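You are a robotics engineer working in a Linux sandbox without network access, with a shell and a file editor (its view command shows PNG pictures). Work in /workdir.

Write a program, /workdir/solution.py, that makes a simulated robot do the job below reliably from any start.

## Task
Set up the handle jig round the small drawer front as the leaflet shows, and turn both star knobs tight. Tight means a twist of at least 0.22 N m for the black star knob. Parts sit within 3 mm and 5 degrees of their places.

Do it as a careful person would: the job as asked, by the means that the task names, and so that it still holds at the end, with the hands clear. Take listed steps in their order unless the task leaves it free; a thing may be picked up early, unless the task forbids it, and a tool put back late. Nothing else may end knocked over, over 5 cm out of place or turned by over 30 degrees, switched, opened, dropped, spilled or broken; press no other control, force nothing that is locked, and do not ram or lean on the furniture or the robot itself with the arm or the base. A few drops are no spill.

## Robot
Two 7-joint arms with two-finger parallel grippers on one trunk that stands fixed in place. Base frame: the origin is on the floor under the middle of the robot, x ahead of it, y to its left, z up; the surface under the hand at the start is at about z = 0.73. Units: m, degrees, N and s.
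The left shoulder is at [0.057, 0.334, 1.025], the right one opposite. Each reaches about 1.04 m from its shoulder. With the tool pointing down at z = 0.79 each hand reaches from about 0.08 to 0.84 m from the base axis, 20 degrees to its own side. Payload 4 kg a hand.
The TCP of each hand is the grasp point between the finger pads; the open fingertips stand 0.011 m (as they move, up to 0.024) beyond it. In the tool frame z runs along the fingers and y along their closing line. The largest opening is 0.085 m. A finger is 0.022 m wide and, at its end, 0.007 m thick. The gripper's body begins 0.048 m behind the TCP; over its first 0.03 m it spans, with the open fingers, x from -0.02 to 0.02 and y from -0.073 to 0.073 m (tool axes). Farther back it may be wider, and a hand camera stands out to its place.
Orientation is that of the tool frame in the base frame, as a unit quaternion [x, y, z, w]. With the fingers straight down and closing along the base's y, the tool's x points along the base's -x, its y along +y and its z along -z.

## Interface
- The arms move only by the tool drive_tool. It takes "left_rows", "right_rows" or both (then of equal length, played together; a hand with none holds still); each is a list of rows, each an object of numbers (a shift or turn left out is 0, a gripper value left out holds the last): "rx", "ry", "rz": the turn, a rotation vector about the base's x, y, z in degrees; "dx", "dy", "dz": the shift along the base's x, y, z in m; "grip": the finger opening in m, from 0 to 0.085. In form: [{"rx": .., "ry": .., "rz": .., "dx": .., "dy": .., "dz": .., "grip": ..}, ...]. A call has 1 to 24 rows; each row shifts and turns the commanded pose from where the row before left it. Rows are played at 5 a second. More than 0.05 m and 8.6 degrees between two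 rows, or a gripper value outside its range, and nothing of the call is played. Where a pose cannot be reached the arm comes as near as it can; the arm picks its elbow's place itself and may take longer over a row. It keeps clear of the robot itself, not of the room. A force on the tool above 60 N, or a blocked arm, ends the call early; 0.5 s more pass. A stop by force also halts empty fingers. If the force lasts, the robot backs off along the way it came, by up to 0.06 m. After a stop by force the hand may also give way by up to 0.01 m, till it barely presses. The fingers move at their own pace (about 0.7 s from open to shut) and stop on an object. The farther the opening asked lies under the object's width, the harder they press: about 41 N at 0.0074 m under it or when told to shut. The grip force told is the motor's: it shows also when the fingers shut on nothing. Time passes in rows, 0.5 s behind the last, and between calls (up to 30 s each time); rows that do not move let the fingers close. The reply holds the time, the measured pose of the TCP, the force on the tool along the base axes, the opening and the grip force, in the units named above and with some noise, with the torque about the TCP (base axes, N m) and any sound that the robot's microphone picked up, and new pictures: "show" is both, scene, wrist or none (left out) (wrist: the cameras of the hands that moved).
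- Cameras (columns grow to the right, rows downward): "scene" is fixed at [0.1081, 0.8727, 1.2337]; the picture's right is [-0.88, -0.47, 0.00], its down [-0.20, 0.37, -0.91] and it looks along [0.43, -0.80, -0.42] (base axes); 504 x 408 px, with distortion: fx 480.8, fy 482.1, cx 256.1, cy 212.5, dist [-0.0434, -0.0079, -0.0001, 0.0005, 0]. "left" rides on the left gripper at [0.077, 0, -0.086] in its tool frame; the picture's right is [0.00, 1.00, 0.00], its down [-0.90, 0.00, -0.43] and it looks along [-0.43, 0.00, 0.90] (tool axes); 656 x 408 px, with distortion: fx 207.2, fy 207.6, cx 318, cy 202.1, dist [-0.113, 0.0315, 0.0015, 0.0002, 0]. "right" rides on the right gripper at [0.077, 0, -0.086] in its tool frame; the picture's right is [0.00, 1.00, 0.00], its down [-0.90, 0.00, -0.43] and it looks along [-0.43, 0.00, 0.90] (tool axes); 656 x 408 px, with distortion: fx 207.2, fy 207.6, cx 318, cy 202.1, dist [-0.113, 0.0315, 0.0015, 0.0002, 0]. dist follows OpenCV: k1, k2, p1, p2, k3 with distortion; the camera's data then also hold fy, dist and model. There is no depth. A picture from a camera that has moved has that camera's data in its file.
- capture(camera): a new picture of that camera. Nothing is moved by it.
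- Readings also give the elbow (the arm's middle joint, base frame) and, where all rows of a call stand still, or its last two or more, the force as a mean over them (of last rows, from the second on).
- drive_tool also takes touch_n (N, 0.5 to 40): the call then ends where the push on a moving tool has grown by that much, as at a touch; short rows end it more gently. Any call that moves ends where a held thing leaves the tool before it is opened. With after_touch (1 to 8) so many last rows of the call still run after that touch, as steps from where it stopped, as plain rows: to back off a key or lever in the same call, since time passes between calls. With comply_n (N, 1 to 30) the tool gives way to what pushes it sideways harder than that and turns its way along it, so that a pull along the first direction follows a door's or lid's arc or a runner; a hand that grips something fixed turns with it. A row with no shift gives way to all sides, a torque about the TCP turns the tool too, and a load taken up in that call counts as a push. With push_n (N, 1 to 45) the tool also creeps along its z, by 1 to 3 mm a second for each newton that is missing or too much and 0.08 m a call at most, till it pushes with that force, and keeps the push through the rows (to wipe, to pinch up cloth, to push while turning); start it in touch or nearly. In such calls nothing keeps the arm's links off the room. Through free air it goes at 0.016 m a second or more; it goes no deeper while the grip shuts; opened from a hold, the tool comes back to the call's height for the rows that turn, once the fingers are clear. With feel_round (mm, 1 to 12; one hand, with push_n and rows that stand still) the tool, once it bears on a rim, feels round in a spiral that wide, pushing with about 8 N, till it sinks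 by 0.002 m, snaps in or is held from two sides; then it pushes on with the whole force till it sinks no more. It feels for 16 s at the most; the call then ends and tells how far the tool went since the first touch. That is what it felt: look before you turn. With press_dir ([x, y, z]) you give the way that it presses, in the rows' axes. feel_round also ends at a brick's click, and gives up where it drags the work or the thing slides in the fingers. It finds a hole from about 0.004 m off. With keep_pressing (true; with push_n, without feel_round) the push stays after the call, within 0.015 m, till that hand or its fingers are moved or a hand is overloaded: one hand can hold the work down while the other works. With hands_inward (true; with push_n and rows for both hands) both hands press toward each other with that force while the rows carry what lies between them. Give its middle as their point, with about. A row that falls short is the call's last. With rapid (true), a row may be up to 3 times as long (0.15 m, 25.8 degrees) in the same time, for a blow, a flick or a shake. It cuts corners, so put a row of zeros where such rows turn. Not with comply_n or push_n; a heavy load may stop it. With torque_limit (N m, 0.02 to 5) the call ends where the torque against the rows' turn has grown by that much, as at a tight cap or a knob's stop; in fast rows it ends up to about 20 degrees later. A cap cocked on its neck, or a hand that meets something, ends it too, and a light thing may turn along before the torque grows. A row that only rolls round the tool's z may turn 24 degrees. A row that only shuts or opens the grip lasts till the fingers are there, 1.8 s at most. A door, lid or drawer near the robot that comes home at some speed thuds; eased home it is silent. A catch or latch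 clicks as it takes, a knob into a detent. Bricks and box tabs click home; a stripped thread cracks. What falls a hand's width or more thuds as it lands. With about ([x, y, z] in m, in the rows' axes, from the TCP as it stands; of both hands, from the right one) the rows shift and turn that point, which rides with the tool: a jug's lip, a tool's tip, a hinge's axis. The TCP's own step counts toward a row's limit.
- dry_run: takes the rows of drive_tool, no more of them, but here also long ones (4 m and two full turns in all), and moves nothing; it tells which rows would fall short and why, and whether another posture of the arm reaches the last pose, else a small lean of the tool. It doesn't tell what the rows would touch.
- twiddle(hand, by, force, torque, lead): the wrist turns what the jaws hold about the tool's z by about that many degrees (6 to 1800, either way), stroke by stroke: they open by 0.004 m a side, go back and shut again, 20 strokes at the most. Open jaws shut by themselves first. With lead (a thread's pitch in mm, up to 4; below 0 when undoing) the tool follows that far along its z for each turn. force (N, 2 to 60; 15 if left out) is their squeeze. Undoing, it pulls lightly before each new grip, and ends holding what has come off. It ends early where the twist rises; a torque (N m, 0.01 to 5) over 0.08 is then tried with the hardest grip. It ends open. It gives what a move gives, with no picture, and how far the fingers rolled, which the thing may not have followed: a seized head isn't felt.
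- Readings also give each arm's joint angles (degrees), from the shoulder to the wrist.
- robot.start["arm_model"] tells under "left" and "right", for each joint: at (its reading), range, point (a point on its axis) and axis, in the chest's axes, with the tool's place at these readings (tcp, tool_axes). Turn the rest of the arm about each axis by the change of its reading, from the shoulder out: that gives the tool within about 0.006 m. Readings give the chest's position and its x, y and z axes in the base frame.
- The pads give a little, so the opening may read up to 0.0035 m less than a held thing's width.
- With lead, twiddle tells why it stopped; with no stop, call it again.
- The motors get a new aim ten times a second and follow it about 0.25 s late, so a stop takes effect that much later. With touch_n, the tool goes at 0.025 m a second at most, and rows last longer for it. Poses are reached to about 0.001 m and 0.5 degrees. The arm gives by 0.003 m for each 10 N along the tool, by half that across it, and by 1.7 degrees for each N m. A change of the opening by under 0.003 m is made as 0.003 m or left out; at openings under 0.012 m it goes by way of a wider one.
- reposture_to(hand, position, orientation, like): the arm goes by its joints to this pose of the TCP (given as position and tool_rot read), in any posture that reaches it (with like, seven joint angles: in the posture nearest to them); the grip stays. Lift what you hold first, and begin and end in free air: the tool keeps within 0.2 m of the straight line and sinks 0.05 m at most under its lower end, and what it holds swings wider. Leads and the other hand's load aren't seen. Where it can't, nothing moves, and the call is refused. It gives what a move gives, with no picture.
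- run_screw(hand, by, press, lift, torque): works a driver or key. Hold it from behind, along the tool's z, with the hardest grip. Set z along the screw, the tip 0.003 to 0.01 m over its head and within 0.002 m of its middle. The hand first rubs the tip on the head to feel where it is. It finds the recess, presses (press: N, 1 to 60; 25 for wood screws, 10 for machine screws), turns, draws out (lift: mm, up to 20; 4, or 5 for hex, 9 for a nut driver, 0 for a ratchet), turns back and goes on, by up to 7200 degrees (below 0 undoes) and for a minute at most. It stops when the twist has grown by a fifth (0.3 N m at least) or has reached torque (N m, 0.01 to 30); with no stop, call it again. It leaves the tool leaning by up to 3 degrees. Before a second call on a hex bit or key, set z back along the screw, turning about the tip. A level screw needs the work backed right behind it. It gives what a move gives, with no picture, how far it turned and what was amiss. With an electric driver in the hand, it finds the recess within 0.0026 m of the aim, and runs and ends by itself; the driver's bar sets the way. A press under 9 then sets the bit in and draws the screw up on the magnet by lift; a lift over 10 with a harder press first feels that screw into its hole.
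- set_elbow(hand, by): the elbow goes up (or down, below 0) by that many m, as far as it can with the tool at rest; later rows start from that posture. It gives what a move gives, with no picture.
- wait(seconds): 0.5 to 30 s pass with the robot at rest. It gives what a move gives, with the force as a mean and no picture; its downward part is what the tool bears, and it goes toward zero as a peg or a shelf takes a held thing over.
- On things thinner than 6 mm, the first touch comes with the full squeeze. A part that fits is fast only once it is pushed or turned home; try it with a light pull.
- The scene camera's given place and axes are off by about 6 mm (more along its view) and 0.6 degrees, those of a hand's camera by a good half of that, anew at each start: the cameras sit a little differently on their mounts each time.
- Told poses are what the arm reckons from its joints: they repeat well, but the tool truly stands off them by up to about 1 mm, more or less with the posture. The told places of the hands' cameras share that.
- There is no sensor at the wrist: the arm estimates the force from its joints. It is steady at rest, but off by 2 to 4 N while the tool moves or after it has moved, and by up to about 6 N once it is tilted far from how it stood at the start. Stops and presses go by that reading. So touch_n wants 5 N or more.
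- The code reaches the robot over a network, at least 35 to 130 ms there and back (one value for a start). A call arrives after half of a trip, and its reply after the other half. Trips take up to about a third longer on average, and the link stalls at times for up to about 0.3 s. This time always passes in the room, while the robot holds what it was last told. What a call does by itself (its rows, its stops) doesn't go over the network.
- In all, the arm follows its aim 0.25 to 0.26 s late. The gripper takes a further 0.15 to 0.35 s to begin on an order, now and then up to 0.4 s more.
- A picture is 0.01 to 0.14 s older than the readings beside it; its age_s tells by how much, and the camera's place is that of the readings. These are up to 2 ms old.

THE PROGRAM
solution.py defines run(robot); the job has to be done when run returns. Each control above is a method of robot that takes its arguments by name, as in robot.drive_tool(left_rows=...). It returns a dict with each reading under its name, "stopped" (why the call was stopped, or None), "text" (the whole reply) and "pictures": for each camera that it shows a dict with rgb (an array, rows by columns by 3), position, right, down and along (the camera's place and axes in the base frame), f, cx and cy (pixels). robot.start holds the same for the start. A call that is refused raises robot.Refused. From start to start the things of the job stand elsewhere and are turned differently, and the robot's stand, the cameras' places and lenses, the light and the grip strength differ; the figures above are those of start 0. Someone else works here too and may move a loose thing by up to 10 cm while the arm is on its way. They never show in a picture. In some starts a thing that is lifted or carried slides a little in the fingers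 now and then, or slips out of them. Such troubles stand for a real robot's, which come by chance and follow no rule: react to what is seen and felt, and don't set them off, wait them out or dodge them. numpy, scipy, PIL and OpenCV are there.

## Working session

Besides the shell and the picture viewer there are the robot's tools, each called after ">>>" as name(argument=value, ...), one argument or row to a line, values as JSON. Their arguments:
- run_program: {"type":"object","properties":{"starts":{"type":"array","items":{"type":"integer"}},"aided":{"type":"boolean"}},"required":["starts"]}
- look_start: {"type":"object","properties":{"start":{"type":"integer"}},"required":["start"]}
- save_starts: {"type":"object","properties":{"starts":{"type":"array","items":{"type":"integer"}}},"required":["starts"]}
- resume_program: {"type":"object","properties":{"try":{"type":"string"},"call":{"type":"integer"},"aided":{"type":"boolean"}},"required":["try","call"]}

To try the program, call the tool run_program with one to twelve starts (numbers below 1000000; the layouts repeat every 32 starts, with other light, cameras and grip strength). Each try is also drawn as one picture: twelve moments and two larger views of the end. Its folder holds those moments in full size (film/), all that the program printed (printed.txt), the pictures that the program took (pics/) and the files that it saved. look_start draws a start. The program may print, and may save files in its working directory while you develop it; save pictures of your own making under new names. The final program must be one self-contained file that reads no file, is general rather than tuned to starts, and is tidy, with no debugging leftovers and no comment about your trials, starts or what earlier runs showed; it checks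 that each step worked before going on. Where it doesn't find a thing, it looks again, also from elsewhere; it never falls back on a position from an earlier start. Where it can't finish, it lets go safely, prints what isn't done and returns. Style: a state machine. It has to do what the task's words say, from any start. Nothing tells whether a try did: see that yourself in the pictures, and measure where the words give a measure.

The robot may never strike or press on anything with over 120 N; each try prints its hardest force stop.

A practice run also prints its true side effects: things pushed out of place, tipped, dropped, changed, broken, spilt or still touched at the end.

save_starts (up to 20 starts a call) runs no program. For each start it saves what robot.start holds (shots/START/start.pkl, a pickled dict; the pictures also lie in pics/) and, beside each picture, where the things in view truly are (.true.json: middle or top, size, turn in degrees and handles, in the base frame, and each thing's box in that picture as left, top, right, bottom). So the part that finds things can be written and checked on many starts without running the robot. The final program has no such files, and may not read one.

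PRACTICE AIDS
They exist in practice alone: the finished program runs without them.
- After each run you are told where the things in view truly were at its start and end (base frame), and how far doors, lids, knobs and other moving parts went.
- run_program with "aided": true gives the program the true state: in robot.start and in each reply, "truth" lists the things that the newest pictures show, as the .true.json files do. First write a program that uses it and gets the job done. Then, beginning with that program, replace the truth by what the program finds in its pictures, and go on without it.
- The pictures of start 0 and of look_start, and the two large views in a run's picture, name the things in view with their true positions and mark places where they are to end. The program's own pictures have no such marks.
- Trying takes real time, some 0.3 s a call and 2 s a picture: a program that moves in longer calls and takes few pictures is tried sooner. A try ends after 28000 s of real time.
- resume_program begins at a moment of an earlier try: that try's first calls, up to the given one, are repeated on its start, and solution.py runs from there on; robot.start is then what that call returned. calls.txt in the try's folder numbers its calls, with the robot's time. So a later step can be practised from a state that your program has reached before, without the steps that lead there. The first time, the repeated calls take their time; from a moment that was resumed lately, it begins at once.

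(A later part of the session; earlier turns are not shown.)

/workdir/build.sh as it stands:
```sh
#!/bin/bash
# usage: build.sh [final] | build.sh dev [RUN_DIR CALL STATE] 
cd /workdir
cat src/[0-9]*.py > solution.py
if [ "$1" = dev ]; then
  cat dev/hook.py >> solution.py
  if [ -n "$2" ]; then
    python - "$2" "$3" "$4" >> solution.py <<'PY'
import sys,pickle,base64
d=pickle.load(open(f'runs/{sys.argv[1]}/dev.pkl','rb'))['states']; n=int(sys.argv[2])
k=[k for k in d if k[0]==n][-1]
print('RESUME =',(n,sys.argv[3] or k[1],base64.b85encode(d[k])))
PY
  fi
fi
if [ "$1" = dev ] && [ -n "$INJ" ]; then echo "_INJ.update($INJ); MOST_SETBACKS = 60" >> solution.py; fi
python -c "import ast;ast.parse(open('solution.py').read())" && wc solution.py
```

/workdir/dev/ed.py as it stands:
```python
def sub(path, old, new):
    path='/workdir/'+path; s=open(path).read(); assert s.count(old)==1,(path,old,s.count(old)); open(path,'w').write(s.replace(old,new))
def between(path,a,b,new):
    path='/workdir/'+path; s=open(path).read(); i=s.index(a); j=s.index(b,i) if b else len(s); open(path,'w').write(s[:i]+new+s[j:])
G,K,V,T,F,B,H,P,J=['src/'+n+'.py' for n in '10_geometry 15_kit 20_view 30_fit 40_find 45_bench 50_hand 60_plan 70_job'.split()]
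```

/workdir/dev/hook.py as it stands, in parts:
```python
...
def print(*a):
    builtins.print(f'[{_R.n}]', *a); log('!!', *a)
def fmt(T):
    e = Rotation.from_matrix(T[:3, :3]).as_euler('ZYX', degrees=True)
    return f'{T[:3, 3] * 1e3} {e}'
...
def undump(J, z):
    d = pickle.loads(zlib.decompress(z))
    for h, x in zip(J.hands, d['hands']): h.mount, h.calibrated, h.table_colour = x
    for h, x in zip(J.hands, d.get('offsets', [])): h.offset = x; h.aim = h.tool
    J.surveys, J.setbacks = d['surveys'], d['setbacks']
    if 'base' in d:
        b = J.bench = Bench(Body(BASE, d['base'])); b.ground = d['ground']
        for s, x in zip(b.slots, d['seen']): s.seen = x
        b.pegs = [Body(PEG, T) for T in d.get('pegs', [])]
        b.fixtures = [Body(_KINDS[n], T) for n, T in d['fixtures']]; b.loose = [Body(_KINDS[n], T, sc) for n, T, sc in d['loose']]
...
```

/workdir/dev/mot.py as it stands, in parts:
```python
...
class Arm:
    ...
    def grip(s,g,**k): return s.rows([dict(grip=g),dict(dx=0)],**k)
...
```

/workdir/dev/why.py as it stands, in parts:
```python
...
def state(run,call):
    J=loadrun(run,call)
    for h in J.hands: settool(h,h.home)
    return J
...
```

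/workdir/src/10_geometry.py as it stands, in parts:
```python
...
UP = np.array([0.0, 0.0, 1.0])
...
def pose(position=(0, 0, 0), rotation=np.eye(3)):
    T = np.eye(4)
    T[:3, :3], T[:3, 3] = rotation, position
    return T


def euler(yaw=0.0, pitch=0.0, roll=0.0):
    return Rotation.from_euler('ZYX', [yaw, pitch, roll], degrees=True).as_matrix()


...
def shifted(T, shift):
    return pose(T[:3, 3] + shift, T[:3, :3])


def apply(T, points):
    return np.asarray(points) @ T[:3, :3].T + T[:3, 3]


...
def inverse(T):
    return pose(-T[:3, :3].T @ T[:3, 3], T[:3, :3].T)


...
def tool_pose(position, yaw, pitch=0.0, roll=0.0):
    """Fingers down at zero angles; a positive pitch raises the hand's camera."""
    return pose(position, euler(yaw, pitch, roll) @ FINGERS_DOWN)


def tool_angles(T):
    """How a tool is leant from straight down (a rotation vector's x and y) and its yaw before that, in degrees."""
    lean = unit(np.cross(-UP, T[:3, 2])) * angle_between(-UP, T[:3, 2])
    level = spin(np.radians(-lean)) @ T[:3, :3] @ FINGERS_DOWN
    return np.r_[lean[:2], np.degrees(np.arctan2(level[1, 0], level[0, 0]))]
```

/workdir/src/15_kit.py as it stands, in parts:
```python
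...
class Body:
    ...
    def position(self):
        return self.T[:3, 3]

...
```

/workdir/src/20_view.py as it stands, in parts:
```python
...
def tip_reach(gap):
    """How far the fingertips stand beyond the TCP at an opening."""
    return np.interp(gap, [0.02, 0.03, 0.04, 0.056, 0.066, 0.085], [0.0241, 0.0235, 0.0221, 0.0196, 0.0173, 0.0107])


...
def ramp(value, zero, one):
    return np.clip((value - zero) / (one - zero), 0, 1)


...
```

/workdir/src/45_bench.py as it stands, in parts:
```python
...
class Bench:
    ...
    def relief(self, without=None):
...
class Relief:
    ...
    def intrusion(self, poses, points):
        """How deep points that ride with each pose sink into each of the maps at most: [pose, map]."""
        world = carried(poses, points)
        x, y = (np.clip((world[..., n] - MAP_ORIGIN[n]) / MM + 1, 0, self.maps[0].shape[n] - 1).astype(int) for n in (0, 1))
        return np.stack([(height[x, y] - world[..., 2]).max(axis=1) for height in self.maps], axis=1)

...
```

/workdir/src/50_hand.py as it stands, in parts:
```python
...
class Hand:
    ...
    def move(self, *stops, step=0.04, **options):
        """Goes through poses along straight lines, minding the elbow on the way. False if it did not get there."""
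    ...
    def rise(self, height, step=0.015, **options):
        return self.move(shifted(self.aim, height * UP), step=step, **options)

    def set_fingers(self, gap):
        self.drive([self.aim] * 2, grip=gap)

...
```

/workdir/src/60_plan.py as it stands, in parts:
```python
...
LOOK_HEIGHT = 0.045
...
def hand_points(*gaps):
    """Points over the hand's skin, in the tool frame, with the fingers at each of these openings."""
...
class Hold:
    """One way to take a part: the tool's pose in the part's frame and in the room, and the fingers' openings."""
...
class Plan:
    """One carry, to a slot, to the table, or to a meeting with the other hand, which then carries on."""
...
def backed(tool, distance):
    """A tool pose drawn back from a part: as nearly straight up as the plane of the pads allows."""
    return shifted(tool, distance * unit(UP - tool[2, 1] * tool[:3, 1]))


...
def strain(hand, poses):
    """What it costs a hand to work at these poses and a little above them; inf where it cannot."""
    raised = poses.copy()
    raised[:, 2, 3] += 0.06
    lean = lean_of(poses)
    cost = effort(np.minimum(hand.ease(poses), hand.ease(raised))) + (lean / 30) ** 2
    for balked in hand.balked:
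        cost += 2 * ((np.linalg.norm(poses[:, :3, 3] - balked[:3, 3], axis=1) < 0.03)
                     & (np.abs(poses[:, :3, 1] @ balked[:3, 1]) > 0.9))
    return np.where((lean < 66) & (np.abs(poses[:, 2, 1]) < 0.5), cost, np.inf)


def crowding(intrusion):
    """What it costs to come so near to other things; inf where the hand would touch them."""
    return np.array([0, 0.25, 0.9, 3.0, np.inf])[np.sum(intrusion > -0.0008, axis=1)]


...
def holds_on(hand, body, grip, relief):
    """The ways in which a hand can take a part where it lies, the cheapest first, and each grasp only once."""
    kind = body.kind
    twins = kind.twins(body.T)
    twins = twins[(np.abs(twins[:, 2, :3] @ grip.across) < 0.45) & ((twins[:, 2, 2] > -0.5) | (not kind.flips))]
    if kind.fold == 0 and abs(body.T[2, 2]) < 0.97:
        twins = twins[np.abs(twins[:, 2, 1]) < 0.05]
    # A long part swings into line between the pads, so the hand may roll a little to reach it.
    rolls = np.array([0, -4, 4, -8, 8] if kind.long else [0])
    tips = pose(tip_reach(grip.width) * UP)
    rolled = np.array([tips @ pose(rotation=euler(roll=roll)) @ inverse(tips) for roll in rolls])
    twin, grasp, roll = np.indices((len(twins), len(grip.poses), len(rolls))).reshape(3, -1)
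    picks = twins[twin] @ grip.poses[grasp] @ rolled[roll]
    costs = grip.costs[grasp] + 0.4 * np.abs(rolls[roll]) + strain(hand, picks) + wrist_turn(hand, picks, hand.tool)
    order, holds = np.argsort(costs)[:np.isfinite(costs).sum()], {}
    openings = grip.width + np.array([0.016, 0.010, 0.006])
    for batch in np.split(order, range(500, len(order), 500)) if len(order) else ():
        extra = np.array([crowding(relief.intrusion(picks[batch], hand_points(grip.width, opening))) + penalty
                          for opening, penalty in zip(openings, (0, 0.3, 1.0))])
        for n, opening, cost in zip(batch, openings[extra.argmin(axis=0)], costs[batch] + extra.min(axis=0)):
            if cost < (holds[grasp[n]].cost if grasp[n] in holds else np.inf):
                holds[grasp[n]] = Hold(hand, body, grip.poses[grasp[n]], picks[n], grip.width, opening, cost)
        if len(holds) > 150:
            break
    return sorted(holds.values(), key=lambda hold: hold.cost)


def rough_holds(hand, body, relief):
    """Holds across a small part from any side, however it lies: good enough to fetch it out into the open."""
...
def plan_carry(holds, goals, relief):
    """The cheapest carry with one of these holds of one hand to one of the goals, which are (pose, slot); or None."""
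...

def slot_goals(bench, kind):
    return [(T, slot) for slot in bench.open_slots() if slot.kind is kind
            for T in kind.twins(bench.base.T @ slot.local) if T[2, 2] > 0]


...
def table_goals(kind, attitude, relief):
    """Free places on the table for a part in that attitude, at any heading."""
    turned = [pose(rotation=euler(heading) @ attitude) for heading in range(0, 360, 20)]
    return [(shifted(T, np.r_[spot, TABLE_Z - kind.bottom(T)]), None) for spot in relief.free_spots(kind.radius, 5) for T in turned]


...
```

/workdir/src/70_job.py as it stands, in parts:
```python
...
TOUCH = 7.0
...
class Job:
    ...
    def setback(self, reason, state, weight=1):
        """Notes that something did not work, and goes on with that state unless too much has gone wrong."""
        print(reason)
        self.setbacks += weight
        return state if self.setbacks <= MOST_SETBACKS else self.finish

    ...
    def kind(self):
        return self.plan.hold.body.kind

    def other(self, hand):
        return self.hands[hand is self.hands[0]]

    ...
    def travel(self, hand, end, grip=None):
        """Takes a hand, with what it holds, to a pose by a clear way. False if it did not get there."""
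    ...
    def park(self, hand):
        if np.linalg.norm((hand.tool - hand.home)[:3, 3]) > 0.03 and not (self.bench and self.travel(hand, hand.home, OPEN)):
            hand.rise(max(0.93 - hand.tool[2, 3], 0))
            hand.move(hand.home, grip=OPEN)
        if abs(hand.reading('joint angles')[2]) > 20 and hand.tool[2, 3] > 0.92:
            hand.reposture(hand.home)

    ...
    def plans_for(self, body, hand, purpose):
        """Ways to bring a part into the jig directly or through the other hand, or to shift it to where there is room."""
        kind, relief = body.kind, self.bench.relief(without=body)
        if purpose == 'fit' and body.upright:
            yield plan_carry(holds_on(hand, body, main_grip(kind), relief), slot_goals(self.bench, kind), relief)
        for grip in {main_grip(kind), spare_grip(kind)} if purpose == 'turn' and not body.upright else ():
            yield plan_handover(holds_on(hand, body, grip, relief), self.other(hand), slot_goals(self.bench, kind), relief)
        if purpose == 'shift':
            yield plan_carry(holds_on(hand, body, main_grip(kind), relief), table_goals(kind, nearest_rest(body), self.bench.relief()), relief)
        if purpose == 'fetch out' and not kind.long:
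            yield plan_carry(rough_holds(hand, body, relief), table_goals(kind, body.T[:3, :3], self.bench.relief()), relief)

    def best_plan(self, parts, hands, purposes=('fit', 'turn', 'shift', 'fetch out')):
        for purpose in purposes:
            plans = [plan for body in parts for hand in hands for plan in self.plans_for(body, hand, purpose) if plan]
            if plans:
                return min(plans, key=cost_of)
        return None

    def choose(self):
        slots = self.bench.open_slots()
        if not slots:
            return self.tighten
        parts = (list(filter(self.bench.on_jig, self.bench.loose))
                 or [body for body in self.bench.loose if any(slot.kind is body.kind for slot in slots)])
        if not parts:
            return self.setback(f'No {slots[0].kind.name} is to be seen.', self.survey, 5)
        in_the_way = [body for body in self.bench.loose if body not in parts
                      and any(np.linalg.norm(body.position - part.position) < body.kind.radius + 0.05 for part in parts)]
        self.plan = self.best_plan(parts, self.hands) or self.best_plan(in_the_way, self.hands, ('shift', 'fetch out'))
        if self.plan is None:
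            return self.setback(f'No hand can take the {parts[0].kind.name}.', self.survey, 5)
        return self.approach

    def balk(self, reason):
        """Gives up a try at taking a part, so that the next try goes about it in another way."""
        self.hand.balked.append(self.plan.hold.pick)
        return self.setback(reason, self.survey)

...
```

View /workdir/v/o.png

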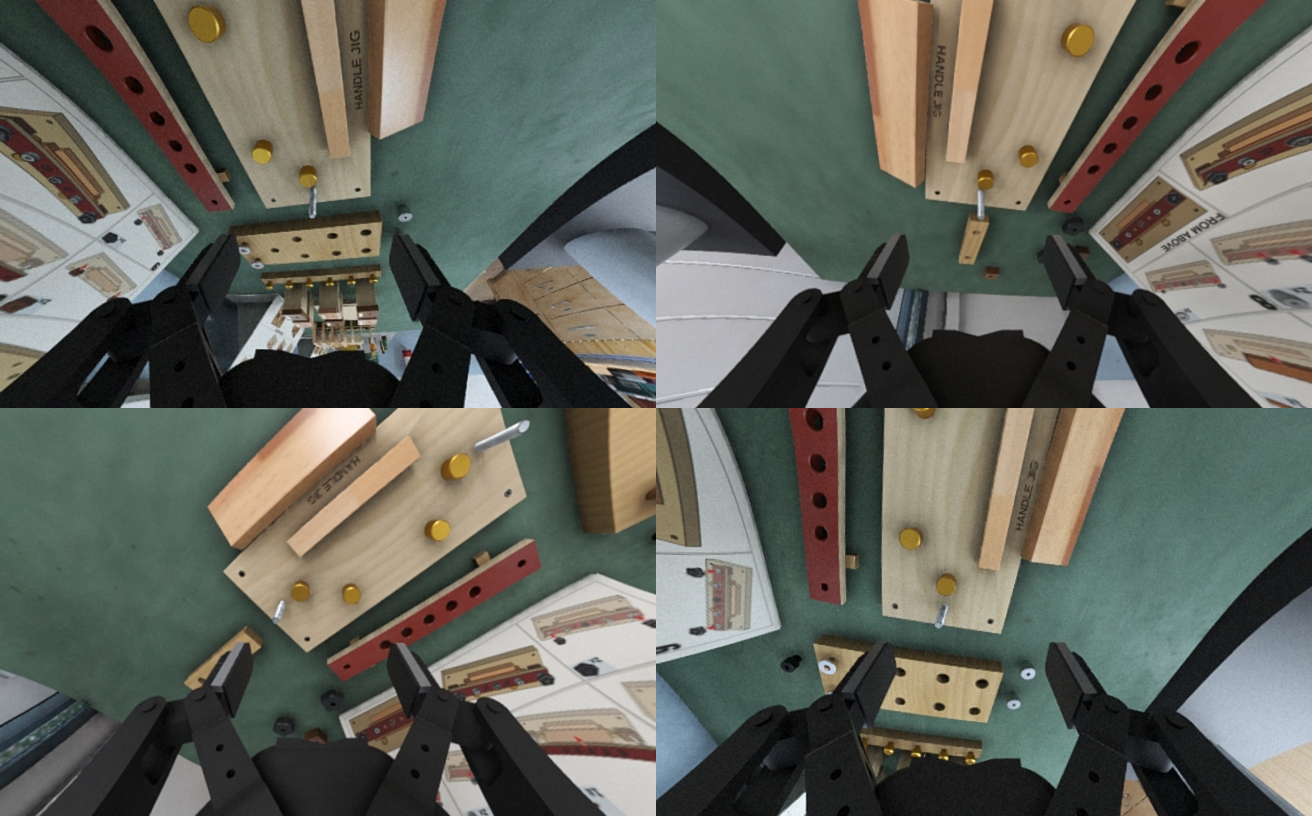

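```bash
cd /workdir && cat > /tmp/e.py <<'EOF'
exec(open('/workdir/dev/ed.py').read())
sub(P,"    return np.where((lean < 66) & (np.abs(poses[:, 2, 1]) < 0.5), cost, np.inf)","    return np.where(lean < 66, cost, np.inf)")
sub(P,"""    twins = twins[(np.abs(twins[:, 2, :3] @ grip.across) < 0.45) & ((twins[:, 2, 2] > -0.5) | (not kind.flips))]
""","""    slopes = np.abs(twins[:, 2, :3] @ grip.across)
    twins = twins[(slopes < (0.72 if kind.long else 0.45)) & ((twins[:, 2, 2] > -0.5) | (not kind.flips))]
""")
sub(P,"""def slot_goals(bench, kind):""",'''def drags_of(hand, body, relief):
    """Ways to draw a part toward more room, with the shut fingertips bearing on its middle."""
    points = apply(body.T, body.kind.points)
    for bearing, yaw in product(range(0, 360, 30), range(0, 360, 90)):
        pick = tool_pose(np.r_[body.position[:2], points[:, 2].max() + tip_reach(0)], bearing + yaw)
        stroke = np.array([pose(length * euler(bearing)[:, 0]) for length in (0, 0.01, 0.02, 0.035)])
        cost = (strain(hand, stroke @ pick) + crowding(relief.intrusion(stroke @ pick, hand_points(0)))).max()
        cost += 30 * relief.intrusion(stroke, points + 0.002 * UP).clip(0).sum()
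        if np.isfinite(cost):
            yield Plan(Hold(hand, body, inverse(body.T) @ pick, pick, 0, 0, cost), stroke[-1] @ body.T, cost)


def slot_goals(bench, kind):''')
sub(J,"""        if self.plan is None:
            return self.setback(f'No hand can take the {parts[0].kind.name}.', self.survey, 5)
        return self.approach
""",'''        if self.plan:
            return self.approach
        self.plan = self.best_plan(parts, self.hands, ['drag'])
        return self.drag if self.plan else self.setback(f'No hand can take the {parts[0].kind.name}.', self.survey, 5)

    def drag(self):
        """Draws a part that cannot be taken where it lies a little way aside."""
        hand, hold = self.hand, self.plan.hold
        self.park(self.other(hand))
        if self.travel(hand, backed(hold.pick, LOOK_HEIGHT)):
            hand.set_fingers(0)
            if not hand.move(shifted(hold.pick, -0.025 * UP), step=0.004, touch_n=TOUCH):
                hand.move(self.plan.goal @ inverse(hold.body.T) @ hand.aim, step=0.003, push_n=10)
            hand.rise(LOOK_HEIGHT)
        return self.balk(f'The {self.kind.name} cannot be taken where it lay.')
''')
sub(J,"""            yield plan_carry(rough_holds(hand, body, relief), table_goals(kind, body.T[:3, :3], self.bench.relief()), relief)
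""","""            yield plan_carry(rough_holds(hand, body, relief), table_goals(kind, body.T[:3, :3], self.bench.relief()), relief)
        if purpose == 'drag':
            yield from drags_of(hand, body, relief)
""")
EOF
python /tmp/e.py; ./build.sh dev; grep -n "== choose" runs/024_start60/log.txt runs/024_start61/log.txt runs/023_start53/log.txt | awk -F: '{a[$1]=a[$1]" "$3} END{for(k in a) print k, substr(a[k],length(a[k])-60)}'
```

```text
  1963  12660 102989 solution.py
runs/024_start61/log.txt == choose @468 962s == choose @580 1107s == choose @677 1229s
runs/024_start60/log.txt  == choose @402 785s == choose @511 925s == choose @606 1029s
runs/023_start53/log.txt == choose @516 867s == choose @630 1071s == choose @727 1270s
```

```bash
cd /workdir && cat > /tmp/t6.py <<'EOF'
exec(open('/workdir/dev/why.py').read())
import warnings; warnings.filterwarnings('ignore')
for run,c in (('029_start72',298),('024_start60',511),('024_start61',580),('023_start53',630)):
    J=state(run,c); t=time.time(); s=J.choose(); p=J.plan
    print(run,s.__name__,f'{time.time()-t:.1f}s')
    while p:
        h=p.hold; print('   ',h.hand.name,h.body.kind.name,fmt(h.body.T),'cost',round(p.cost,2),'pick',(h.pick[:3,3]*1e3).round(),tool_angles(h.pick).round(),'w',h.width,'goal',fmt(p.goal),p.slot is not None); p=p.then
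    parts=[J.plan.hold.body] if J.plan else []
    p=J.best_plan(parts,J.hands,['drag'])
    if p: print('    drag',p.hold.hand.name,round(p.cost,2),((p.goal-p.hold.body.T)[:3,3]*1e3).round())
EOF
python /tmp/t6.py
```

```text
029_start72 approach 0.3s
    left drawer front [490.3 -69.1 751.3] [ -1.1 -27.8  -0.2] cost 2.46 pick [480. -69. 771.] [ -1. -28.  89.] w 0.056 goal [590.2 -40.2 763. ] [ 0.1  0.  -0. ] True
    drag left 0.07 [-30.  18.   0.]
024_start60 drag 2.5s
    left drawer front [490.4 -97.  739. ] [ 0.1 -0.  -0. ] cost 3.32 pick [490. -97. 772.] [   0.   -0. -120.] w 0 goal [460.1 -79.5 739. ] [ 0.1 -0.  -0. ] False
    drag left 3.32 [-30.  18.   0.]
024_start61 drag 2.3s
    left guide bar [684.1  60.  742.2] [ 0.4 -8.8 -0.1] cost 6.91 pick [684.  60. 775.] [   0.   -0. -120.] w 0 goal [701.6  90.3 742.2] [ 0.4 -8.8 -0.1] False
    drag left 6.91 [17. 30.  0.]
023_start53 drag 0.4s
    right guide bar [678.5 -38.9 747.7] [ 0.  40.6 -0. ] cost 3.42 pick [678. -39. 789.] [  0.  -0. -90.] w 0 goal [678.5 -73.9 747.7] [ 0.  40.6 -0. ] False
    drag right 3.42 [  0. -35.   0.]
```

```bash
cd /workdir && INJ="until=4" ./build.sh dev 029_start72 298 choose
```

```text
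  1965  12669 116059 solution.py
```

>>> resume_program(
  try="029_start72",
  call=298,
  aided=true,
)

```text
start 72: the program ran to its end; ended at 565 s after 21 calls; force stops 0; side effects: none; picture: runs/030_start72/film.png
truly, at the start (base frame, m): brass dog middle [0.531, 0.161, 0.747], turned 13.0 degrees; brass dog middle [0.388, 0.073, 0.747], turned 68.0 degrees; brass dog middle [0.625, 0.316, 0.747], turned 108.0 degrees; brass dog middle [0.686, 0.317, 0.747], turned 157.0 degrees; silver drill bush middle [0.465, 0.168, 0.741], turned -146.0 degrees; silver drill bush middle [0.468, 0.232, 0.741], turned -141.0 degrees; black drill bush middle [0.812, 0.225, 0.741], turned 145.0 degrees; small drawer front middle [0.398, -0.179, 0.739], turned 4.0 degrees; dowelled fence middle [0.66, -0.317, 0.746], turned 63.0 degrees; red guide bar middle [0.725, -0.039, 0.746], turned -93.0 degrees; spacer block middle [0.671, -0.439, 0.739], turned 178.0 degrees; thick washer middle [0.735, 0.255, 0.766], turned -90.0 degrees; spacer block middle [0.833, -0.319, 0.739], turned -5.0 degrees; thick washer middle [0.735, 0.195, 0.766], turned -90.0 degrees; black star knob middle [0.767, -0.226, 0.74], turned 95.0 degrees; black star knob middle [0.765, -0.335, 0.74], turned 117.0 degrees
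truly, at the end (base frame, m): brass dog middle [0.59, -0.136, 0.753], turned -23.0 degrees; brass dog middle [0.629, 0.015, 0.753], turned 72.0 degrees; brass dog middle [0.59, 0.056, 0.753], turned 109.0 degrees; brass dog middle [0.629, -0.095, 0.753], turned 90.0 degrees; silver drill bush middle [0.465, 0.168, 0.741], turned -146.0 degrees; silver drill bush middle [0.468, 0.232, 0.741], turned -141.0 degrees; black drill bush middle [0.812, 0.225, 0.741], turned 145.0 degrees; small drawer front middle [0.59, -0.039, 0.763], turned 90.0 degrees; dowelled fence middle [0.551, -0.039, 0.756], turned 90.0 degrees; red guide bar middle [0.725, -0.039, 0.746], turned -93.0 degrees; spacer block middle [0.671, -0.439, 0.739], turned 178.0 degrees; thick washer middle [0.735, 0.255, 0.766], turned -90.0 degrees; spacer block middle [0.833, -0.319, 0.739], turned -5.0 degrees; thick washer middle [0.735, 0.195, 0.766], turned -90.0 degrees; black star knob middle [0.767, -0.226, 0.74], turned 95.0 degrees; black star knob middle [0.765, -0.335, 0.74], turned 117.0 degrees
319 calls, 7 pics, 23s
```

```bash
cd /workdir && INJ="until=4" ./build.sh dev 024_start60 511 choose
```

```text
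  1965  12669 115988 solution.py
```

>>> resume_program(
  try="024_start60",
  call=511,
  aided=true,
)

```text
start 60: the program ran to its end; ended at 931 s after 0 calls; force stops 0; side effects: none; picture: runs/031_start60/film.png
truly, at the start (base frame, m): brass dog middle [0.683, 0.29, 0.747], turned 11.0 degrees; brass dog middle [0.407, 0.096, 0.747], turned -64.0 degrees; brass dog middle [0.445, -0.057, 0.747], turned -87.0 degrees; brass dog middle [0.436, -0.114, 0.747], turned -25.0 degrees; silver drill bush middle [0.472, 0.265, 0.741], turned 105.0 degrees; silver drill bush middle [0.466, 0.057, 0.741], turned -161.0 degrees; black drill bush middle [0.753, 0.345, 0.741], turned -161.0 degrees; small drawer front middle [0.397, -0.271, 0.739], turned -35.0 degrees; dowelled fence middle [0.603, -0.31, 0.749], turned -90.0 degrees; red guide bar middle [0.725, -0.04, 0.746], turned -90.0 degrees; spacer block middle [0.754, -0.37, 0.739], turned -6.0 degrees; thick washer middle [0.735, 0.255, 0.766], turned -90.0 degrees; spacer block middle [0.676, -0.355, 0.739], turned 177.0 degrees; thick washer middle [0.735, 0.195, 0.766], turned -90.0 degrees; black star knob middle [0.759, -0.244, 0.74], turned -123.0 degrees; black star knob middle [0.846, -0.326, 0.74], turned 84.0 degrees
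truly, at the end (base frame, m): brass dog middle [0.59, -0.136, 0.753], turned 8.0 degrees; brass dog middle [0.59, 0.056, 0.753], turned -32.0 degrees; brass dog middle [0.629, 0.015, 0.753], turned -74.0 degrees; brass dog middle [0.629, -0.095, 0.753], turned -30.0 degrees; silver drill bush middle [0.472, 0.265, 0.741], turned 105.0 degrees; silver drill bush middle [0.466, 0.057, 0.741], turned -161.0 degrees; black drill bush middle [0.753, 0.345, 0.741], turned -161.0 degrees; small drawer front middle [0.49, -0.096, 0.739], turned -90.0 degrees; dowelled fence middle [0.551, -0.04, 0.756], turned -90.0 degrees; red guide bar middle [0.725, -0.04, 0.746], turned -90.0 degrees; spacer block middle [0.754, -0.37, 0.739], turned -6.0 degrees; thick washer middle [0.735, 0.255, 0.766], turned -90.0 degrees; spacer block middle [0.676, -0.355, 0.739], turned 177.0 degrees; thick washer middle [0.735, 0.195, 0.766], turned -90.0 degrees; black star knob middle [0.759, -0.244, 0.74], turned -123.0 degrees; black star knob middle [0.846, -0.326, 0.74], turned 84.0 degrees
511 calls, 0 pics, 0s
```

```bash
cd /workdir && INJ="until=6" ./build.sh dev 024_start61 580 choose
```

```text
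  1965  12669 116303 solution.py
```

>>> resume_program(
  try="024_start61",
  call=580,
  aided=true,
)

```text
start 61: the program ran to its end; ended at 1044 s after 0 calls; force stops 0; side effects: none; picture: runs/032_start61/film.png
truly, at the start (base frame, m): brass dog middle [0.351, 0.17, 0.747], turned -62.0 degrees; brass dog middle [0.672, 0.395, 0.747], turned -122.0 degrees; brass dog middle [0.677, 0.227, 0.747], turned -5.0 degrees; brass dog middle [0.459, 0.112, 0.747], turned 97.0 degrees; silver drill bush middle [0.795, 0.362, 0.741], turned -110.0 degrees; silver drill bush middle [0.461, 0.388, 0.741], turned 159.0 degrees; black drill bush middle [0.577, 0.403, 0.741], turned 168.0 degrees; small drawer front middle [0.541, -0.192, 0.739], turned -89.0 degrees; dowelled fence middle [0.677, -0.2, 0.746], turned 77.0 degrees; red guide bar middle [0.725, 0.06, 0.746], turned -90.0 degrees; spacer block middle [0.432, -0.008, 0.739], turned -45.0 degrees; thick washer middle [0.735, 0.355, 0.766], turned -90.0 degrees; spacer block middle [0.407, -0.198, 0.739], turned 152.0 degrees; thick washer middle [0.735, 0.295, 0.766], turned -90.0 degrees; black star knob middle [0.766, -0.176, 0.74], turned -175.0 degrees; black star knob middle [0.751, -0.269, 0.74], turned -119.0 degrees
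truly, at the end (base frame, m): brass dog middle [0.59, 0.156, 0.753], turned 5.0 degrees; brass dog middle [0.59, -0.036, 0.753], turned -129.0 degrees; brass dog middle [0.629, 0.006, 0.753], turned -30.0 degrees; brass dog middle [0.629, 0.115, 0.753], turned 111.0 degrees; silver drill bush middle [0.795, 0.362, 0.741], turned -110.0 degrees; silver drill bush middle [0.461, 0.388, 0.741], turned 159.0 degrees; black drill bush middle [0.577, 0.403, 0.741], turned 168.0 degrees; small drawer front middle [0.59, 0.059, 0.763], turned -90.0 degrees; dowelled fence middle [0.551, 0.06, 0.756], turned 90.0 degrees; red guide bar middle [0.685, 0.06, 0.742], turned -90.0 degrees; spacer block middle [0.59, 0.184, 0.763], turned 0.0 degrees; thick washer middle [0.735, 0.355, 0.766], turned -90.0 degrees; spacer block middle [0.59, -0.064, 0.763], turned 180.0 degrees; thick washer middle [0.735, 0.295, 0.766], turned -90.0 degrees; black star knob middle [0.766, -0.176, 0.74], turned -175.0 degrees; black star knob middle [0.751, -0.269, 0.74], turned -119.0 degrees
580 calls, 0 pics, 0s
```

```bash
cd /workdir && INJ="until=6" ./build.sh dev 023_start53 630 choose
```

```text
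  1965  12669 116202 solution.py
```

>>> resume_program(
  try="023_start53",
  call=630,
  aided=true,
)

```text
start 53: the program ran to its end; ended at 1173 s after 0 calls; force stops 0; side effects: none; picture: runs/033_start53/film.png
truly, at the start (base frame, m): brass dog middle [0.46, 0.276, 0.747], turned -4.0 degrees; brass dog middle [0.822, 0.202, 0.747], turned 20.0 degrees; brass dog middle [0.428, 0.017, 0.747], turned -44.0 degrees; brass dog middle [0.793, 0.275, 0.747], turned 70.0 degrees; silver drill bush middle [0.68, 0.128, 0.741], turned 90.0 degrees; silver drill bush middle [0.49, -0.031, 0.741], turned 63.0 degrees; black drill bush middle [0.469, 0.224, 0.741], turned -176.0 degrees; small drawer front middle [0.388, -0.332, 0.739], turned -175.0 degrees; dowelled fence middle [0.378, -0.097, 0.746], turned 51.0 degrees; red guide bar middle [0.725, -0.04, 0.746], turned -90.0 degrees; spacer block middle [0.841, -0.4, 0.739], turned -34.0 degrees; thick washer middle [0.735, 0.255, 0.766], turned -90.0 degrees; spacer block middle [0.485, -0.257, 0.739], turned -47.0 degrees; thick washer middle [0.735, 0.195, 0.766], turned -90.0 degrees; black star knob middle [0.68, -0.298, 0.74], turned 114.0 degrees; black star knob middle [0.672, -0.371, 0.74], turned 70.0 degrees
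truly, at the end (base frame, m): brass dog middle [0.59, 0.056, 0.753], turned -10.0 degrees; brass dog middle [0.59, -0.136, 0.753], turned -178.0 degrees; brass dog middle [0.629, 0.015, 0.753], turned -54.0 degrees; brass dog middle [0.629, -0.095, 0.753], turned 33.0 degrees; silver drill bush middle [0.68, 0.128, 0.741], turned 90.0 degrees; silver drill bush middle [0.49, -0.031, 0.741], turned 63.0 degrees; black drill bush middle [0.469, 0.224, 0.741], turned -176.0 degrees; small drawer front middle [0.591, -0.039, 0.763], turned -89.0 degrees; dowelled fence middle [0.551, -0.04, 0.756], turned 90.0 degrees; red guide bar middle [0.679, -0.041, 0.748], turned -90.0 degrees; spacer block middle [0.59, 0.086, 0.763], turned 90.0 degrees; thick washer middle [0.735, 0.255, 0.766], turned -90.0 degrees; spacer block middle [0.59, -0.164, 0.763], turned 0.0 degrees; thick washer middle [0.735, 0.195, 0.766], turned -90.0 degrees; black star knob middle [0.68, -0.298, 0.74], turned 114.0 degrees; black star knob middle [0.672, -0.371, 0.74], turned 70.0 degrees
630 calls, 0 pics, 0s
```

```bash
cd /workdir && sed -i "s/J.surveys, J.setbacks = d\['surveys'\], d\['setbacks'\]/J.surveys, J.setbacks = d['surveys'], 0/" dev/hook.py && INJ="until=4" ./build.sh dev 024_start60 511 choose
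```

```text
  1965  12669 115976 solution.py
```

>>> resume_program(
  try="024_start60",
  call=511,
  aided=true,
)

```text
start 60: the program ran to its end; ended at 1150 s after 119 calls; force stops 0; side effects: none; picture: runs/034_start60/film.png
truly, at the start (base frame, m): brass dog middle [0.683, 0.29, 0.747], turned 11.0 degrees; brass dog middle [0.407, 0.096, 0.747], turned -64.0 degrees; brass dog middle [0.445, -0.057, 0.747], turned -87.0 degrees; brass dog middle [0.436, -0.114, 0.747], turned -25.0 degrees; silver drill bush middle [0.472, 0.265, 0.741], turned 105.0 degrees; silver drill bush middle [0.466, 0.057, 0.741], turned -161.0 degrees; black drill bush middle [0.753, 0.345, 0.741], turned -161.0 degrees; small drawer front middle [0.397, -0.271, 0.739], turned -35.0 degrees; dowelled fence middle [0.603, -0.31, 0.749], turned -90.0 degrees; red guide bar middle [0.725, -0.04, 0.746], turned -90.0 degrees; spacer block middle [0.754, -0.37, 0.739], turned -6.0 degrees; thick washer middle [0.735, 0.255, 0.766], turned -90.0 degrees; spacer block middle [0.676, -0.355, 0.739], turned 177.0 degrees; thick washer middle [0.735, 0.195, 0.766], turned -90.0 degrees; black star knob middle [0.759, -0.244, 0.74], turned -123.0 degrees; black star knob middle [0.846, -0.326, 0.74], turned 84.0 degrees
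truly, at the end (base frame, m): brass dog middle [0.59, -0.136, 0.753], turned 9.0 degrees; brass dog middle [0.59, 0.056, 0.753], turned -32.0 degrees; brass dog middle [0.629, 0.015, 0.753], turned -74.0 degrees; brass dog middle [0.629, -0.095, 0.753], turned -30.0 degrees; silver drill bush middle [0.472, 0.265, 0.741], turned 105.0 degrees; silver drill bush middle [0.466, 0.057, 0.741], turned -161.0 degrees; black drill bush middle [0.753, 0.345, 0.741], turned -161.0 degrees; small drawer front middle [0.59, -0.041, 0.763], turned -90.0 degrees; dowelled fence middle [0.551, -0.04, 0.756], turned -90.0 degrees; red guide bar middle [0.725, -0.04, 0.746], turned -90.0 degrees; spacer block middle [0.754, -0.37, 0.739], turned -6.0 degrees; thick washer middle [0.735, 0.255, 0.766], turned -90.0 degrees; spacer block middle [0.676, -0.355, 0.739], turned 177.0 degrees; thick washer middle [0.735, 0.195, 0.766], turned -90.0 degrees; black star knob middle [0.759, -0.244, 0.74], turned -123.0 degrees; black star knob middle [0.846, -0.326, 0.74], turned 84.0 degrees
[516] The drawer front cannot be taken where it lay.
630 calls, 46 pics, 153s
```

```bash
cd /workdir && INJ="until=6" ./build.sh dev 024_start61 580 choose
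```

```text
  1965  12669 116291 solution.py
```

>>> resume_program(
  try="024_start61",
  call=580,
  aided=true,
)

```text
start 61: the program ran to its end; ended at 1266 s after 119 calls; force stops 0; side effects: none; picture: runs/035_start61/film.png
truly, at the start (base frame, m): brass dog middle [0.351, 0.17, 0.747], turned -62.0 degrees; brass dog middle [0.672, 0.395, 0.747], turned -122.0 degrees; brass dog middle [0.677, 0.227, 0.747], turned -5.0 degrees; brass dog middle [0.459, 0.112, 0.747], turned 97.0 degrees; silver drill bush middle [0.795, 0.362, 0.741], turned -110.0 degrees; silver drill bush middle [0.461, 0.388, 0.741], turned 159.0 degrees; black drill bush middle [0.577, 0.403, 0.741], turned 168.0 degrees; small drawer front middle [0.541, -0.192, 0.739], turned -89.0 degrees; dowelled fence middle [0.677, -0.2, 0.746], turned 77.0 degrees; red guide bar middle [0.725, 0.06, 0.746], turned -90.0 degrees; spacer block middle [0.432, -0.008, 0.739], turned -45.0 degrees; thick washer middle [0.735, 0.355, 0.766], turned -90.0 degrees; spacer block middle [0.407, -0.198, 0.739], turned 152.0 degrees; thick washer middle [0.735, 0.295, 0.766], turned -90.0 degrees; black star knob middle [0.766, -0.176, 0.74], turned -175.0 degrees; black star knob middle [0.751, -0.269, 0.74], turned -119.0 degrees
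truly, at the end (base frame, m): brass dog middle [0.629, 0.006, 0.753], turned -30.0 degrees; brass dog middle [0.629, 0.115, 0.753], turned 111.0 degrees; silver drill bush middle [0.795, 0.362, 0.741], turned -110.0 degrees; silver drill bush middle [0.461, 0.388, 0.741], turned 159.0 degrees; black drill bush middle [0.577, 0.403, 0.741], turned 168.0 degrees; small drawer front middle [0.59, 0.059, 0.763], turned -90.0 degrees; dowelled fence middle [0.551, 0.06, 0.756], turned 90.0 degrees; red guide bar middle [0.59, 0.059, 0.779], turned -90.0 degrees; spacer block middle [0.59, 0.184, 0.763], turned 0.0 degrees; thick washer middle [0.735, 0.355, 0.766], turned -90.0 degrees; thick washer middle [0.735, 0.295, 0.766], turned -90.0 degrees; black star knob middle [0.766, -0.176, 0.74], turned -175.0 degrees; black star knob middle [0.751, -0.269, 0.74], turned -119.0 degrees; jig leaflet middle [0.9, 0.092, 0.863], turned -91.0 degrees; brass knob middle [0.56, 0.485, 0.753], turned 90.0 degrees; brass knob middle [0.51, 0.485, 0.753], turned 90.0 degrees
[585] The guide bar cannot be taken where it lay.
699 calls, 46 pics, 156s
```

```bash
cd /workdir && INJ="until=6" ./build.sh dev 023_start53 630 choose
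```

```text
  1965  12669 116190 solution.py
```

>>> resume_program(
  try="023_start53",
  call=630,
  aided=true,
)

```text
start 53: the program ran to its end; ended at 1975 s after 417 calls; force stops 0; side effects: none; picture: runs/036_start53/film.png
truly, at the start (base frame, m): brass dog middle [0.46, 0.276, 0.747], turned -4.0 degrees; brass dog middle [0.822, 0.202, 0.747], turned 20.0 degrees; brass dog middle [0.428, 0.017, 0.747], turned -44.0 degrees; brass dog middle [0.793, 0.275, 0.747], turned 70.0 degrees; silver drill bush middle [0.68, 0.128, 0.741], turned 90.0 degrees; silver drill bush middle [0.49, -0.031, 0.741], turned 63.0 degrees; black drill bush middle [0.469, 0.224, 0.741], turned -176.0 degrees; small drawer front middle [0.388, -0.332, 0.739], turned -175.0 degrees; dowelled fence middle [0.378, -0.097, 0.746], turned 51.0 degrees; red guide bar middle [0.725, -0.04, 0.746], turned -90.0 degrees; spacer block middle [0.841, -0.4, 0.739], turned -34.0 degrees; thick washer middle [0.735, 0.255, 0.766], turned -90.0 degrees; spacer block middle [0.485, -0.257, 0.739], turned -47.0 degrees; thick washer middle [0.735, 0.195, 0.766], turned -90.0 degrees; black star knob middle [0.68, -0.298, 0.74], turned 114.0 degrees; black star knob middle [0.672, -0.371, 0.74], turned 70.0 degrees
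truly, at the end (base frame, m): brass dog middle [0.59, 0.056, 0.753], turned -10.0 degrees; brass dog middle [0.59, -0.136, 0.753], turned -178.0 degrees; brass dog middle [0.629, 0.015, 0.753], turned -54.0 degrees; brass dog middle [0.629, -0.095, 0.753], turned 33.0 degrees; silver drill bush middle [0.68, 0.128, 0.741], turned 90.0 degrees; silver drill bush middle [0.49, -0.031, 0.741], turned 63.0 degrees; black drill bush middle [0.469, 0.224, 0.741], turned -176.0 degrees; small drawer front middle [0.591, -0.039, 0.763], turned -89.0 degrees; dowelled fence middle [0.551, -0.04, 0.756], turned 90.0 degrees; red guide bar middle [0.675, -0.07, 0.749], turned -90.0 degrees; spacer block middle [0.59, 0.086, 0.763], turned 90.0 degrees; thick washer middle [0.735, 0.255, 0.766], turned -90.0 degrees; spacer block middle [0.59, -0.164, 0.763], turned 0.0 degrees; thick washer middle [0.735, 0.195, 0.766], turned -90.0 degrees; black star knob middle [0.68, -0.298, 0.74], turned 114.0 degrees; black star knob middle [0.672, -0.371, 0.74], turned 70.0 degrees
[635] The guide bar cannot be taken where it lay.
[741] The guide bar cannot be taken where it lay.
[844] The guide bar cannot be taken where it lay.
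[948] The guide bar cannot be taken where it lay.
[1047] No guide bar is to be seen.
1047 calls, 164 pics, 637s
```

```bash
cd /workdir && grep -A9 "== drag" runs/036_start53/log.txt | cut -c1-230 | grep -v "plan_route\|== survey"; grep "guide bar 0" runs/036_start53/log.txt | grep -v measure; grep -A8 "== drag" runs/034_start60/log.txt runs/035_start61/log.txt -h| cut -c1-230;  grep "guide bar 0" runs/035_start61/log.txt
```

```text
== drag @630 1s
  631 t1178 r 12  [677.3 -39.2 833.8] [  0.3  -0.2 -90. ] F[-2.8  2.  -2.9] g85.1 E[ 405 -185 1214]  
  632 t1180 r 2  [677.3 -39.1 833.8] [  0.3  -0.2 -90. ] F[-2.8  2.2 -3. ] g0.0 E[ 405 -185 1214]  
  633 t1184 r 18 {'touch_n': 7.0} [677.8 -38.2 784.2] [  0.2  -0.1 -90. ] F[-0.6  2.3 -1.5] g0.0 E[ 414 -181 1195] stopped in row 15 (right hand): the force on the tool changed by as much as was asked; the commanded pose now lies 
  634 t1187 r 12 {'push_n': 10} [681.9 -68.8 780.6] [  0.8  -1.1 -89.9] F[4.6 7.5 9. ] g0.0 E[ 414 -202 1210]  
  635 t1188 r 4  [676.6 -73.3 814.6] [  0.4  -0.1 -89.9] F[-0.2  0.6 -2.8] g0.0 E[ 408 -206 1225]  
!! The guide bar cannot be taken where it lay.
--
== drag @736 157s
  737 t1389 r 13  [675.4 -51.7 834.5] [  0.2   0.2 179.9] F[-3.5  1.3 -1.4] g85.1 E[ 390 -159 1221]  
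  738 t1391 r 2  [675.6 -52.  834. ] [  0.3   0.1 180. ] F[-3.1  1.8 -1.7] g0.0 E[ 390 -159 1222]  
  739 t1394 r 18 {'touch_n': 7.0} [676.  -52.1 788.4] [  0.3   0.1 180. ] F[-2.3  1.   0.1] g0.0 E[ 397 -155 1203] stopped in row 15 (right hand): the force on the tool changed by as much as was asked; the commanded pose now lies 
  740 t1397 r 12 {'push_n': 10} [676.8 -79.7 788.5] [   1.    -0.3 -179.8] F[-3.6  6.9  8.8] g0.0 E[ 398 -171 1217]  
  741 t1399 r 4  [675.8 -86.9 824.4] [   0.    -0.1 -179.8] F[-3.  -0.3 -2.1] g0.0 E[ 390 -175 1235]  
!! The guide bar cannot be taken where it lay.
--
== drag @839 318s
  840 t1596 r 12  [678.7 -51.8 833.9] [  0.   -0.  -89.8] F[-3.1  2.9 -0.7] g85.1 E[ 401 -179 1219]  
  841 t1598 r 2  [677.8 -52.2 833.9] [  0.1  -0.1 -89.8] F[-2.5  3.5 -0.2] g0.0 E[ 399 -179 1221]  
  842 t1602 r 18 {'touch_n': 7.0} [679.3 -52.5 782.6] [  0.1  -0.2 -89.8] F[0.1 1.2 1.5] g0.0 E[ 409 -176 1200] stopped in row 16 (right hand): the force on the tool changed by as much as was asked; the commanded pose now lies on 
  843 t1605 r 12 {'push_n': 10} [681.5 -81.1 780.9] [  0.6  -0.9 -89.6] F[1.8 6.7 8.6] g0.0 E[ 409 -194 1214]  
  844 t1608 r 4  [678.3 -87.  814.7] [ -0.1  -0.1 -90. ] F[-1.5  1.2 -0.2] g0.0 E[ 403 -198 1229]  
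!! The guide bar cannot be taken where it lay.
--
== drag @943 480s
  944 t1800 r 12  [679.2 -53.9 833.8] [  -0.1    0.1 -120.3] F[-2.3  1.9 -0.1] g85.1 E[ 401 -179 1219]  
  945 t1802 r 2  [678.8 -54.1 834.2] [   0.1   -0.1 -120.1] F[-1.6  1.4  0.2] g0.0 E[ 401 -179 1221]  
  946 t1806 r 18 {'touch_n': 7.0} [680.4 -54.6 785.9] [   0.2   -0.6 -120.1] F[-1.4  2.1 -0.7] g0.0 E[ 409 -176 1204] stopped in row 16 (right hand): the force on the tool changed by as much as was asked; the commanded pose now li
  947 t1809 r 12 {'push_n': 10} [664.7 -76.7 790.1] [   0.6   -0.8 -119.7] F[ 1.3  7.4 12.2] g0.0 E[ 399 -191 1233]  
  948 t1810 r 4  [660.2 -84.7 822.1] [   0.    -0.  -119.7] F[-3.1  1.6 -0.8] g0.0 E[ 391 -198 1248]  
!! The guide bar cannot be taken where it lay.
     guide bar 0.47 [676.7 -52.6 748.5] [ 0.2 43.5  0.2]
     guide bar 0.50 [679.2 -53.2 747.5] [ 0.1 39.4  0.1]
     guide bar 0.53 [679.4 -54.9 747.6] [ 0.1 39.4  0.1]
== drag @511 3s
   > plan_route 5 z1020
  512 t939 l 22  [489.8 -97.1 817.5] [   0.1   -0.2 -120. ] F[-2.9 -1.1 -0.3] g85.3 E[ 252   49 1272]  
  513 t941 l 2  [489.1 -97.6 817.8] [  -0.    -0.2 -120.1] F[-3.6 -1.3  0. ] g0.0 E[ 252   49 1273]  
  514 t944 l 18 {'touch_n': 7.0} [489.9 -97.8 771.8] [  -0.1   -0.1 -120.1] F[-2.   0.3  0.3] g0.0 E[ 263   39 1251] stopped in row 14 (left hand): the force on the tool changed by as much as was asked; the commanded pose now lies
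  515 t948 l 12 {'push_n': 10} [462.6 -81.2 771.7] [  -0.6   -0.6 -120. ] F[-0.8 -0.4  9.8] g0.0 E[ 244   45 1274]  
  516 t949 l 4  [459.9 -79.6 809.8] [  -0.3    0.1 -120. ] F[-1.9 -2.3 -1.1] g0.0 E[ 236   58 1293]  
!! The drawer front cannot be taken where it lay.
== survey @516 13s
--
== drag @580 3s
   > plan_route 5 z1020
  581 t1051 l 22  [683.3  61.1 820.3] [   0.3   -0.3 -120.1] F[-0.3  0.1  1.5] g85.0 E[ 388  143 1209]  
  582 t1053 l 2  [683.4  61.4 819.8] [   0.2   -0.4 -120.3] F[-0.4  0.4  1.2] g0.0 E[ 388  143 1209]  
  583 t1057 l 18 {'touch_n': 7.0} [682.8  62.1 774.2] [   0.1    0.1 -120.1] F[-2.7 -0.6  2.3] g0.0 E[ 398  140 1189] stopped in row 14 (left hand): the force on the tool changed by as much as was asked; the commanded pose now lie
  584 t1060 l 12 {'push_n': 10} [701.9  86.6 775.8] [  -0.4   -0.2 -120.4] F[-3.8 -2.2 10.1] g0.0 E[ 410  157 1183]  
  585 t1061 l 4  [701.3  91.5 813.2] [   0.2   -0.  -119.9] F[-2.5  0.7  0. ] g0.0 E[ 404  161 1199]  
!! The guide bar cannot be taken where it lay.
== survey @585 11s
   > measure guide bar 0.05 off [ 3.1 -0.7 -0. ] [-0.1 -0.1  0.2]
     guide bar 0.64 [701.1  84.4 746.8] [ 1.3  0.  -0. ]
   > fit_held guide bar 0.63 moved [-0.4  0.1 -0.5] [-0.3  0.   0. ] at [700.9  84.6 776.3] [ 1.   0.  -0.1]
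   > fit_held guide bar 0.63 moved [ 0.1  0.3 -0.4] [0.  0.  0.2] at [589.7  60.4 812.4] [ 0.2  0.1 -0.2]
   > measure guide bar 0.64 off [ 0.3 -0.3 -0.8] [ 0.2 -0.1  0.1]
```

```bash
cd /workdir && cat > /tmp/e.py <<'EOF'
exec(open('/workdir/dev/ed.py').read())
between(P,"def drags_of(","def slot_goals(",'''def drags_of(hand, body, relief):
    """Ways to draw a part toward more room, and off what it leans on, with the shut fingertips bearing on its crest."""
    points = apply(body.T, body.kind.points)
    crest = points[points[:, 2] > points[:, 2].max() - 0.003].mean(axis=0)
    for bearing, yaw in product(range(0, 360, 30), (0, 180)):
        pick, way = tool_pose(crest + (tip_reach(0) + 0.003) * UP, bearing + yaw), euler(bearing)[:, 0]
        stroke = np.array([pose(length * way) for length in (0, 0.01, 0.02, 0.035)])
        cost = (strain(hand, stroke @ pick) + crowding(relief.intrusion(stroke @ pick, hand_points(0)))).max()
        cost += 30 * relief.intrusion(stroke, points + 0.002 * UP).clip(0).sum() + 3 * ramp((crest - body.position) @ way, -0.01, 0)
        if np.isfinite(cost):
            yield Plan(Hold(hand, body, inverse(body.T) @ pick, pick, 0, 0, cost), stroke[-1] @ body.T, cost)


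''')
sub(J,"shifted(hold.pick, -0.025 * UP)","shifted(hold.pick, -0.015 * UP)")
EOF
python /tmp/e.py; ./build.sh dev; python /tmp/t6.py | grep drag;  INJ="until=6" ./build.sh dev 023_start53 630 choose
```

```text
  1964  12688 103106 solution.py
    drag left 0.07 [-30.  18.   0.]
024_start60 drag 2.5s
    drag left 6.32 [-30.  18.   0.]
024_start61 drag 2.4s
    drag left 8.81 [ 0. 35.  0.]
023_start53 drag 0.4s
    drag right 6.42 [  0. -35.   0.]
  1966  12697 116319 solution.py
```

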